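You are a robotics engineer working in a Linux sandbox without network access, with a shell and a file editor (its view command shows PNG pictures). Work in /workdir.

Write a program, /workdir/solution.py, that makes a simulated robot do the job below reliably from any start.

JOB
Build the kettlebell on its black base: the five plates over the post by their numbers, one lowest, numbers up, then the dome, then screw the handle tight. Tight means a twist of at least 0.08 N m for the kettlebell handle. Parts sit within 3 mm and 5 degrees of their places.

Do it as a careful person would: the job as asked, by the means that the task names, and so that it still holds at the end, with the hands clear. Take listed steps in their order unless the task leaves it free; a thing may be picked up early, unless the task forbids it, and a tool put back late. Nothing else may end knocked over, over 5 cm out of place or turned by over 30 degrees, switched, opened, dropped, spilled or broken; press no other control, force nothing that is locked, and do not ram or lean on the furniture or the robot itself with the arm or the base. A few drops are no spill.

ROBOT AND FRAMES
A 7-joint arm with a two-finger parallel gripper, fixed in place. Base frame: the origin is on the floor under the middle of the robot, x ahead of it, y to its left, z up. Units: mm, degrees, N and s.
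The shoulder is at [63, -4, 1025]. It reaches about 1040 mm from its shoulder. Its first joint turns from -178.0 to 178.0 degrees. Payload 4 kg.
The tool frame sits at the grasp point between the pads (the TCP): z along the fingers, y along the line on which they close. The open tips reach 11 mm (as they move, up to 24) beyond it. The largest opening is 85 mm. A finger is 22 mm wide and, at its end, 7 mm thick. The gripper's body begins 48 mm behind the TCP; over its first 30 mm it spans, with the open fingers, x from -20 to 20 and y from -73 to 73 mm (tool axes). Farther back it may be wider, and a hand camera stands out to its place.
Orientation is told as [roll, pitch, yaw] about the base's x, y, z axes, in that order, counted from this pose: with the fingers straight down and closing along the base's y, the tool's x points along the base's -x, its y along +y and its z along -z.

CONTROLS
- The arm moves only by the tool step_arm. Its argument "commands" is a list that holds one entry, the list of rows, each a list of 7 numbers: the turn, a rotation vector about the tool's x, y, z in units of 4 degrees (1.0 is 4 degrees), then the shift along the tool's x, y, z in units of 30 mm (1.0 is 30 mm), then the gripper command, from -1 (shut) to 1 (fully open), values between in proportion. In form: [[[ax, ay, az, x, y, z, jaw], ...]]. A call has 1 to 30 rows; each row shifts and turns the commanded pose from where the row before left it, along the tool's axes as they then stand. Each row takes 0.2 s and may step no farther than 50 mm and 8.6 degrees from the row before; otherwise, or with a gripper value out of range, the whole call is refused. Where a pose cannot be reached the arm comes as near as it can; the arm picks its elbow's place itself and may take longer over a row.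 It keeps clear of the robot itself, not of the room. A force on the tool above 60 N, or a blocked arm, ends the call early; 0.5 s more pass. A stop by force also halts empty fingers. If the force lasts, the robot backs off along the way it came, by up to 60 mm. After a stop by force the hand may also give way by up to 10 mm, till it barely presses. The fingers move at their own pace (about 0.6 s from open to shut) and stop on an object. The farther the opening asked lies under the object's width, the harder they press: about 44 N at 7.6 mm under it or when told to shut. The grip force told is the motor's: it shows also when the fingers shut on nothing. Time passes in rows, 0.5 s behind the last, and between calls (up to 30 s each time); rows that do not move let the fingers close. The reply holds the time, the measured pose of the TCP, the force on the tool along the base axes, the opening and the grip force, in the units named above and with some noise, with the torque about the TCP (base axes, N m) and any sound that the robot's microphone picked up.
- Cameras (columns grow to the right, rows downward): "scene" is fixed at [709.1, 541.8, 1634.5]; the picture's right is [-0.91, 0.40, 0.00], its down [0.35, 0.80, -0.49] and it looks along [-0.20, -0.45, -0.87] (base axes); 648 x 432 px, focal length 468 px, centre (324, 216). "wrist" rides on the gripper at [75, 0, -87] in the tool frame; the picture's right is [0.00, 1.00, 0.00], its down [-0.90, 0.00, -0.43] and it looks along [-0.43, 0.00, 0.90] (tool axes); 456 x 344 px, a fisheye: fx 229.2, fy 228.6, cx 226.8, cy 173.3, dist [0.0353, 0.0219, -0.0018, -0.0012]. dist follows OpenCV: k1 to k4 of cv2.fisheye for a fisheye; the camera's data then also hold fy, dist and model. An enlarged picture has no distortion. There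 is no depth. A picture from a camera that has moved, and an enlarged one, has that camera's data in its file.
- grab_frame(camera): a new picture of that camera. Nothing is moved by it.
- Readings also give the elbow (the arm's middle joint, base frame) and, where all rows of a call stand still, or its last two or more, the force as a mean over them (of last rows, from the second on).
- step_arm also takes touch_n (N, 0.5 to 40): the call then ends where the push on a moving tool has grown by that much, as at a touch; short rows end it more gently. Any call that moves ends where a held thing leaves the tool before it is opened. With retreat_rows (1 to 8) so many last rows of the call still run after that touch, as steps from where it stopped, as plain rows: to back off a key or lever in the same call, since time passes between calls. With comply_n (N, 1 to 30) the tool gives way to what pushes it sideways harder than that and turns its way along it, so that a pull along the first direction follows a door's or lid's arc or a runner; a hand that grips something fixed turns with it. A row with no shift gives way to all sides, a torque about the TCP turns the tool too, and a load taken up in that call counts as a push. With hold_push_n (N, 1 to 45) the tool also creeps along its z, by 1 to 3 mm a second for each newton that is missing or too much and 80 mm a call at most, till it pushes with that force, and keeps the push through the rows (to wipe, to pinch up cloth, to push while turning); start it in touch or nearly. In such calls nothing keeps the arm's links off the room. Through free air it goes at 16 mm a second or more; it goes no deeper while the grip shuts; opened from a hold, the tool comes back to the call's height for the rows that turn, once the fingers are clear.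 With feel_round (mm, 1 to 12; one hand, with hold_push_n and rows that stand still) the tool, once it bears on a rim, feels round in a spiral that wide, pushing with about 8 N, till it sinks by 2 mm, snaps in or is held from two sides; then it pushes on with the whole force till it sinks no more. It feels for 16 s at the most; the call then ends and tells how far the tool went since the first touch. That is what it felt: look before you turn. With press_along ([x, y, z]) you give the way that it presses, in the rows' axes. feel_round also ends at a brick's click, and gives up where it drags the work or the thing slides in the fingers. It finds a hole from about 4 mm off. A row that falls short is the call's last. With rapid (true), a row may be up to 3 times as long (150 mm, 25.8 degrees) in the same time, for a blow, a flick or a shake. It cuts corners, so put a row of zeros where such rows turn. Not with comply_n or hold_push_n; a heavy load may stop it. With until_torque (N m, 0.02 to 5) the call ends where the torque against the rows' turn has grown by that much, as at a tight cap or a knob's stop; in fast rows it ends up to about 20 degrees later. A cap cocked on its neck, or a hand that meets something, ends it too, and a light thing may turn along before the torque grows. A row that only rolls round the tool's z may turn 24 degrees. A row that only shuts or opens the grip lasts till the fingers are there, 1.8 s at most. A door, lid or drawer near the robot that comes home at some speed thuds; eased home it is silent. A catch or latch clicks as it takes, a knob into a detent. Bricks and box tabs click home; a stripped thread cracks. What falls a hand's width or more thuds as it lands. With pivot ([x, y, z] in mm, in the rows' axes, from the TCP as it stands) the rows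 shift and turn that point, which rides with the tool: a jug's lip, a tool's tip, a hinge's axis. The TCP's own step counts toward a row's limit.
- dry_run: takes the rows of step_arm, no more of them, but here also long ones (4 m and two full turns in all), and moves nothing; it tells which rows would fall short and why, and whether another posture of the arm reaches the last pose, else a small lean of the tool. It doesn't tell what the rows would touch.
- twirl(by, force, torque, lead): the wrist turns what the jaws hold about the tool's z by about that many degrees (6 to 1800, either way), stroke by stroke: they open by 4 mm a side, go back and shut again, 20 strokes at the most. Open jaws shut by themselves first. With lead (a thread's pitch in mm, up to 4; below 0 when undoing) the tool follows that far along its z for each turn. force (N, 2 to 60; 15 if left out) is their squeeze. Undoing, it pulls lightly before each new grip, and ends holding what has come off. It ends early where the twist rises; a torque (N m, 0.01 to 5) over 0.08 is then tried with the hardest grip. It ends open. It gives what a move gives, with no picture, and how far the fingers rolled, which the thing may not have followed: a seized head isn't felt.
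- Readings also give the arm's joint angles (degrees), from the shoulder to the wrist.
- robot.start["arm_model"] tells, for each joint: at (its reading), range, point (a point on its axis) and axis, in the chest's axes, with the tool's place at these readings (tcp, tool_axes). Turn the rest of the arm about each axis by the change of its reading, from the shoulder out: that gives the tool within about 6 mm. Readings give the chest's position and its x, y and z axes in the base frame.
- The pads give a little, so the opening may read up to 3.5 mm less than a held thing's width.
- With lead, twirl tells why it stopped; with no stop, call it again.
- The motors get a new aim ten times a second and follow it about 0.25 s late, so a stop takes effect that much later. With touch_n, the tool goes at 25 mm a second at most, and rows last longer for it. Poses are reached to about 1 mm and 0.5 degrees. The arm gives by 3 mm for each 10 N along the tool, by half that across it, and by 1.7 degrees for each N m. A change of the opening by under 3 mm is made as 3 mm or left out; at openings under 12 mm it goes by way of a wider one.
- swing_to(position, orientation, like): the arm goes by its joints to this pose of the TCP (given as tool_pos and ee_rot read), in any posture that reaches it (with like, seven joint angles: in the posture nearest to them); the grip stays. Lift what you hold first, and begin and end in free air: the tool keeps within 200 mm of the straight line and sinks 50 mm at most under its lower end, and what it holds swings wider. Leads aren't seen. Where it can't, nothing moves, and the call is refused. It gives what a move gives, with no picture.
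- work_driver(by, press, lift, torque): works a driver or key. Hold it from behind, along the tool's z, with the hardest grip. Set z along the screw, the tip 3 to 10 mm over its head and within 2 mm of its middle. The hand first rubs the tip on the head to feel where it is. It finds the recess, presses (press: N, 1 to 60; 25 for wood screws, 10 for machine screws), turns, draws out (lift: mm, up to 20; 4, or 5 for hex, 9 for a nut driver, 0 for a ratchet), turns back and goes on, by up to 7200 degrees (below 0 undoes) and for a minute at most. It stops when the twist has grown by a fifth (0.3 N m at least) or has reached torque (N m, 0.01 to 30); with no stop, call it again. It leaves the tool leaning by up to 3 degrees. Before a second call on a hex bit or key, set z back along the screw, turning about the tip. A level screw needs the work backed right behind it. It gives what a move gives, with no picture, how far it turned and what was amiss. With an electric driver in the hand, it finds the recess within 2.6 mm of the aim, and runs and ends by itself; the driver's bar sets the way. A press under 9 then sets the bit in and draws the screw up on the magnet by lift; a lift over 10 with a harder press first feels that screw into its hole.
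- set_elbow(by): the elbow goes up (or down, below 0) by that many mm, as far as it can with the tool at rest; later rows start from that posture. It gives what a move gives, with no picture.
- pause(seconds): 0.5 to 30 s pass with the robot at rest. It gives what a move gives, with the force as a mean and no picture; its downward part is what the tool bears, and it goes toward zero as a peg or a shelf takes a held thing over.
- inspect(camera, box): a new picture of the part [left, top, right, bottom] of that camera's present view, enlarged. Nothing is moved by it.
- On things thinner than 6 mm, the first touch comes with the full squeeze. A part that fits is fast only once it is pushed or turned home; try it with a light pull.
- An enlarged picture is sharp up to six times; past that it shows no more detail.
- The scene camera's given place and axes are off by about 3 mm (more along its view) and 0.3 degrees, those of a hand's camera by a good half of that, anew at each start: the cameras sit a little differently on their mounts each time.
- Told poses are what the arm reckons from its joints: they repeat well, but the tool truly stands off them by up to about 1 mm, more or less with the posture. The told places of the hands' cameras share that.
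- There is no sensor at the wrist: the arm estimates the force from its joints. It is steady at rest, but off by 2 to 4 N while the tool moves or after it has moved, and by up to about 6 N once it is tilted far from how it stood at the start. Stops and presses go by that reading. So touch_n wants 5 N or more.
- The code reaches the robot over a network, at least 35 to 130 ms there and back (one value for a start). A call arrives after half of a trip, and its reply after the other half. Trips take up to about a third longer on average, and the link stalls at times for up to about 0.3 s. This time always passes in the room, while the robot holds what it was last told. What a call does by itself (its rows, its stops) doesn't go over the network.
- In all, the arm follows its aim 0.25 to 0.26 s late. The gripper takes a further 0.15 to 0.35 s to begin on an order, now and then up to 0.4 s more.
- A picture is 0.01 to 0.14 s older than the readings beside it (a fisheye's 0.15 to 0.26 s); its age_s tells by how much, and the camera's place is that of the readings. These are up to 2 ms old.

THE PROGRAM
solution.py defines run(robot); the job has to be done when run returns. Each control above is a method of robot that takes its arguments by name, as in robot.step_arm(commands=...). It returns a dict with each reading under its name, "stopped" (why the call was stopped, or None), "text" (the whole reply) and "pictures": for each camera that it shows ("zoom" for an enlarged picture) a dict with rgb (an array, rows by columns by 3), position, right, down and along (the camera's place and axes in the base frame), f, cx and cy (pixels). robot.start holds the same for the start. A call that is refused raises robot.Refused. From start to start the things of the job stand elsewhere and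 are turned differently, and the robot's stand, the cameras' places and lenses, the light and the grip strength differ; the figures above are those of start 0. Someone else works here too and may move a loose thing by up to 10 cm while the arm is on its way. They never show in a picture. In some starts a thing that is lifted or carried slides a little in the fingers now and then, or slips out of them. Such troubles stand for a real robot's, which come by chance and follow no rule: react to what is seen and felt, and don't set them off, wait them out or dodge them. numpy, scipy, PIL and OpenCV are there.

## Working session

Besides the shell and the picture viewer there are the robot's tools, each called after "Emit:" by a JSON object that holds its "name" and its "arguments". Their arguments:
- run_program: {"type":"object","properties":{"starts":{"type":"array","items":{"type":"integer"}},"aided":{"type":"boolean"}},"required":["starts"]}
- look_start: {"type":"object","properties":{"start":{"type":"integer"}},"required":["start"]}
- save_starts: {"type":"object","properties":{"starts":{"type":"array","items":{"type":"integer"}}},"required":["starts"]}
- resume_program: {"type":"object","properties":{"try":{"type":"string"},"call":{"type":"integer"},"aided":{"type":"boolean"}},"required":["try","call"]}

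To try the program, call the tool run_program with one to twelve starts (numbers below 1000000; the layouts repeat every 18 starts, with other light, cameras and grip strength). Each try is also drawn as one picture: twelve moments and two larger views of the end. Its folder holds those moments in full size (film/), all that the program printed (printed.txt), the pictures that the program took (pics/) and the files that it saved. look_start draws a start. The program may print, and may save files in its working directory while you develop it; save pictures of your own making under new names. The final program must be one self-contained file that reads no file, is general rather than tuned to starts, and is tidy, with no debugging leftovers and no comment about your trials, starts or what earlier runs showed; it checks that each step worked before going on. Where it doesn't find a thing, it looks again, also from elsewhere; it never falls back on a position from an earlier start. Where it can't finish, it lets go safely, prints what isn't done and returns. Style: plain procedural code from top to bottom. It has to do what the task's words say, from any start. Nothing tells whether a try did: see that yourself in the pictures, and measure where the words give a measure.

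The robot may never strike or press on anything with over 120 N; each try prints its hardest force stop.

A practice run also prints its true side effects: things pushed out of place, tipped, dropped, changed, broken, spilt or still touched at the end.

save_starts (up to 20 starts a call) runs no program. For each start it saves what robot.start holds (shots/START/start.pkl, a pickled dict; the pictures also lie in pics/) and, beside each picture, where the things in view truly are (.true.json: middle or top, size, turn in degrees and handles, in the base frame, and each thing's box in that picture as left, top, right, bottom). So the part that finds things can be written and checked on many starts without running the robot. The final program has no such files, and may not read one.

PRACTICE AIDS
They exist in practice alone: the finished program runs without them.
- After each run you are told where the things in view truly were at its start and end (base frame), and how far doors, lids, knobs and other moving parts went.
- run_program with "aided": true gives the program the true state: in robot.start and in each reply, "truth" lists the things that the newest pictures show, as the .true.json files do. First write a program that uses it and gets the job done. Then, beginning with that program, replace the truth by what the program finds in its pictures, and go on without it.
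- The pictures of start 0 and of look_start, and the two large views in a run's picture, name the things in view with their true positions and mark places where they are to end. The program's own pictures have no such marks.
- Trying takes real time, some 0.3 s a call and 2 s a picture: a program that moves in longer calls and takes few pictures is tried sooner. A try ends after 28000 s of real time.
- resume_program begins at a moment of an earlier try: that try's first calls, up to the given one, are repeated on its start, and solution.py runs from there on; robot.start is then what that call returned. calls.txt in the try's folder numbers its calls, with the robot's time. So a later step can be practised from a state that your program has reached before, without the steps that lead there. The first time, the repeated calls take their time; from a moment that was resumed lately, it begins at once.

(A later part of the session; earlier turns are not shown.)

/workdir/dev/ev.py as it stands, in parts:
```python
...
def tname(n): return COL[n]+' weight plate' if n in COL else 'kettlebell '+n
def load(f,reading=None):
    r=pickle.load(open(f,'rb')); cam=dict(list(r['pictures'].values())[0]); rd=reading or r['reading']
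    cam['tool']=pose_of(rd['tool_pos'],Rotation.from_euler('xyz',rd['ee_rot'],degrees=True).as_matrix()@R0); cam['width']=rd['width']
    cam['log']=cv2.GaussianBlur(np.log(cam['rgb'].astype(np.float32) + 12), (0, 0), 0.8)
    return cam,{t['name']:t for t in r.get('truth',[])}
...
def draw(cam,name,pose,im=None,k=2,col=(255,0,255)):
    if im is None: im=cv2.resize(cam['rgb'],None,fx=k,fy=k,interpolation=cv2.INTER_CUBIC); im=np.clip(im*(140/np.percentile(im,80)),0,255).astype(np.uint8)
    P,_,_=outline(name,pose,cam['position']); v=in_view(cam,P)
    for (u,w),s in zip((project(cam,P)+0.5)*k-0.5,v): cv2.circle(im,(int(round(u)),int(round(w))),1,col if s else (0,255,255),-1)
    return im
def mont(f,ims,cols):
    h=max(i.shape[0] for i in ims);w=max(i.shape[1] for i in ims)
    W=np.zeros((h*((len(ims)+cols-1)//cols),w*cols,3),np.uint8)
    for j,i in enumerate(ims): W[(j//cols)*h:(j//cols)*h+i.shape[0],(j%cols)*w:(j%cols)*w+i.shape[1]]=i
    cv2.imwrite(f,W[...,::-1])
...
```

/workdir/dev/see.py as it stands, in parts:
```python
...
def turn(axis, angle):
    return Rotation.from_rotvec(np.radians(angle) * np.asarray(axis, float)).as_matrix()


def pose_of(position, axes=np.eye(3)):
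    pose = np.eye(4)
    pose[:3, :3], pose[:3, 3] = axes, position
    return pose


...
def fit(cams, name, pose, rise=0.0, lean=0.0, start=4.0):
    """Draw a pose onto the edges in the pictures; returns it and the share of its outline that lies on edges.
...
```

View /workdir/runs/012_start36/film.png

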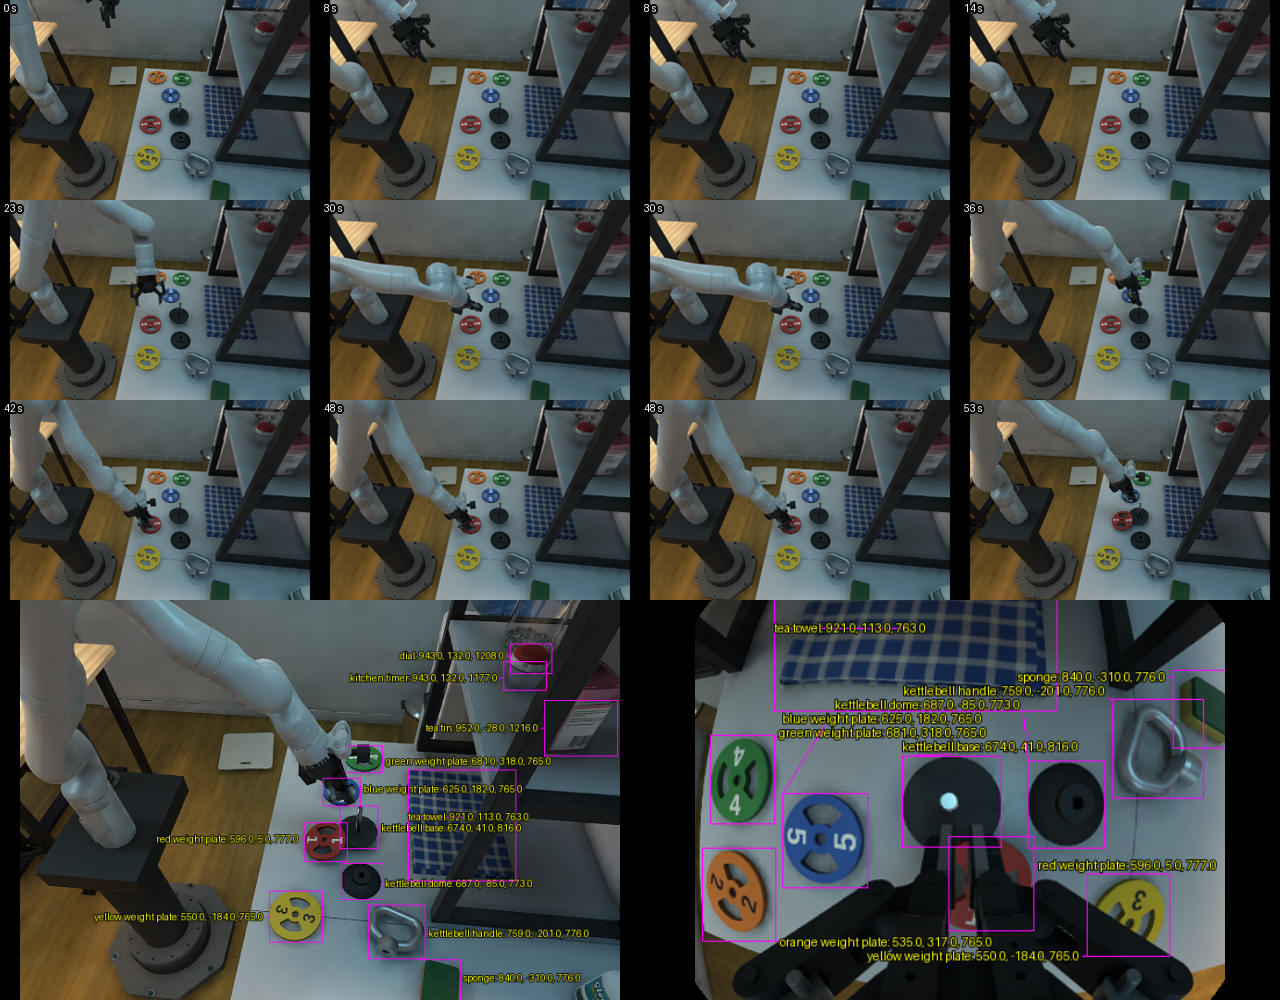

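```bash
cd /workdir && cat >> dev/ev.py <<'E'
import see; see.note=note
def lc(f):
    d=pickle.load(open(f,'rb')); cam=d['cam']; cam['log']=cv2.GaussianBlur(np.log(cam['rgb'].astype(np.float32) + 12), (0, 0), 0.8); return cam,d
def tpose(d,n):
    t=d['truth'][tname(n)]; c=np.array(t['centre'])
    if n=='handle':
        R=turn(Z,t['yaw'])@turn(X,t['tilt']); return pose_of(c-R@np.array([0,0,53.]),R)
    return pose_of(c-Z*{'base':56,'dome':13}.get(n,5),turn(Z,t['yaw']))
E
cat > /tmp/a6.py <<'E'
import sys; sys.path.insert(0,'/workdir/dev')
from ev import *
ims=[]
for k in (3,35,36,38,39,40):
    cam,d=lc(f'runs/012_start46/c{k:03d}.pkl'); p=tpose(d,'handle'); print(d['truth'][tname('handle')])
    q,sh=fit([cam],'handle',p,rise=1,start=2); print(k,sh,np.round(q[:3,3]-p[:3,3],1))
    ims.append(draw(cam,'handle',q,k=1.4))
mont('pics/m1.png',ims,3)
E
python3 /tmp/a6.py | cut -c1-200; grep -n "touch_n" runs/012_start46/moves.txt | cut -c1-250 | sed -n 1,12p
```

```text
{'name': 'kettlebell handle', 'centre': [742.0, -112.0, 813.0], 'size': [125.0, 42.0, 106.0], 'yaw': 0.0, 'tilt': 0, 'foot_top_z': [760.0, 866.0]}
3 0.6200734972953796 [ 0.7  0.9 -0.6]
{'name': 'kettlebell handle', 'centre': [742.0, -112.0, 813.0], 'size': [125.0, 42.0, 106.0], 'yaw': 0.0, 'tilt': 0, 'foot_top_z': [760.0, 866.0]}
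35 0.6796868443489075 [-0.2  0.   0.5]
{'name': 'kettlebell handle', 'centre': [742.0, -112.0, 813.0], 'size': [125.0, 42.0, 106.0], 'yaw': 0.0, 'tilt': 0, 'foot_top_z': [760.0, 866.0]}
36 0.5536699295043945 [34.7 -1.1 -0. ]
{'name': 'kettlebell handle', 'centre': [505.0, -151.0, 813.0], 'size': [125.0, 42.0, 106.0], 'yaw': -19.0, 'tilt': 0, 'foot_top_z': [760.0, 866.0]}
38 0.7911701202392578 [ 0.2 -0.6 -0.9]
{'name': 'kettlebell handle', 'centre': [505.0, -151.0, 813.0], 'size': [125.0, 42.0, 106.0], 'yaw': -19.0, 'tilt': 0, 'foot_top_z': [760.0, 866.0]}
39 0.6206300854682922 [ 1.1 -1.3  0. ]
{'name': 'kettlebell handle', 'centre': [680.0, 182.0, 935.0], 'size': [125.0, 42.0, 106.0], 'yaw': 16.0, 'tilt': 0, 'foot_top_z': [882.0, 988.0]}
40 0.5153591632843018 [ 1.5 -0.5 -0.1]
11:46.6 step_arm 11 {'touch_n': 6} [504.5, 74.5, 784.5] [-0.1, 28.2, 174.3] F [0.1, 0.9, 1.2] T [-0.12, 0.28, -0.12] w 44.1 0.0 [49.2, 43.8, 46.6, 133.3, 52.4, -23.9, -79.5] stopped in row 11: the force on the tool changed by as much as was asked; th
21:67.0 step_arm 30 {'touch_n': 6} [672.6, 180.9, 829.7] [0.2, 28.6, -163.7] F [0.6, 0.1, -2.8] T [0.0, 0.32, -0.23] w 34.0 33.8 [5.7, 43.8, -17.1, 95.9, 43.1, 16.8, -37.9] None []
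22:69.9 step_arm 11 {'touch_n': 6} [673.2, 180.8, 808.8] [-0.1, 28.8, -163.8] F [0.4, 0.9, -1.5] T [0.01, 0.22, -0.21] w 34.0 33.8 [7.5, 45.5, -13.9, 96.6, 44.0, 13.2, -39.4] stopped in row 11: the force on the tool changed by as much as was asked; t
32:89.1 step_arm 11 {'touch_n': 6} [533.0, 387.8, 784.5] [0.0, 28.2, -53.6] F [0.1, 1.2, 0.3] T [-0.08, 0.02, -0.11] w 44.3 0.1 [2.2, 75.9, -64.9, 63.6, 37.1, 66.0, 76.7] stopped in row 11: the force on the tool changed by as much as was asked; the c
46:115.5 step_arm 30 {'touch_n': 6} [671.7, 180.4, 830.7] [0.6, 28.5, -163.4] F [2.0, 1.5, -3.5] T [0.04, 0.36, -0.23] w 34.0 34.1 [6.5, 43.4, -16.0, 96.0, 41.5, 16.7, -36.5] None []
47:117.7 step_arm 7 {'touch_n': 6} [671.3, 180.4, 818.6] [0.2, 28.8, -163.6] F [0.6, 1.2, -1.8] T [-0.12, 0.17, -0.17] w 34.0 33.4 [7.5, 44.3, -14.2, 96.7, 42.0, 14.2, -37.5] stopped in row 7: the force on the tool changed by as much as was asked; th
57:134.4 step_arm 11 {'touch_n': 6} [499.8, -160.6, 784.5] [-0.3, 27.8, -130.6] F [-0.8, -0.7, 0.9] T [0.2, 0.02, -0.32] w 44.3 0.1 [-73.1, 61.0, -58.7, 106.4, 39.1, 34.0, 51.5] stopped in row 10: the force on the tool changed by as much as was asked
66:154.9 step_arm 30 {'touch_n': 6} [672.7, 180.6, 830.5] [0.6, 28.7, -163.4] F [-1.1, -0.4, -3.9] T [0.05, 0.15, -0.26] w 34.0 33.9 [7.5, 43.2, -14.4, 96.0, 38.8, 15.9, -34.3] None []
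67:156.3 step_arm 3 {'touch_n': 6} [672.8, 180.8, 828.7] [0.1, 28.9, -163.5] F [-0.2, 0.2, -1.3] T [-0.05, 0.17, -0.22] w 34.0 33.7 [7.2, 43.4, -14.5, 96.3, 38.7, 15.2, -34.1] stopped in row 3: the force on the tool changed by as much as was asked; t
75:170.4 step_arm 11 {'touch_n': 6} [687.3, 340.6, 784.4] [0.0, 28.1, -173.1] F [-0.7, -0.6, 2.2] T [0.09, 0.24, -0.22] w 44.3 0.2 [30.2, 55.5, -6.7, 76.0, 39.1, 28.3, -57.4] stopped in row 11: the force on the tool changed by as much as was asked; t
85:189.7 step_arm 29 {'touch_n': 6} [672.8, 180.9, 838.3] [0.3, 28.5, -163.4] F [0.4, 1.3, -2.6] T [0.1, 0.15, -0.27] w 34.0 33.3 [7.0, 42.6, -15.0, 95.4, 35.6, 17.2, -30.9] stopped in row 29: the force on the tool changed by as much as was asked; th
95:205.7 step_arm 11 {'touch_n': 6} [476.1, 223.1, 784.5] [0.0, 27.7, 179.1] F [1.0, -0.5, 3.0] T [0.07, 0.5, -0.16] w 44.3 0.1 [66.9, 42.8, 38.8, 125.5, 65.9, -7.7, -109.2] stopped in row 10: the force on the tool changed by as much as was asked; th
```

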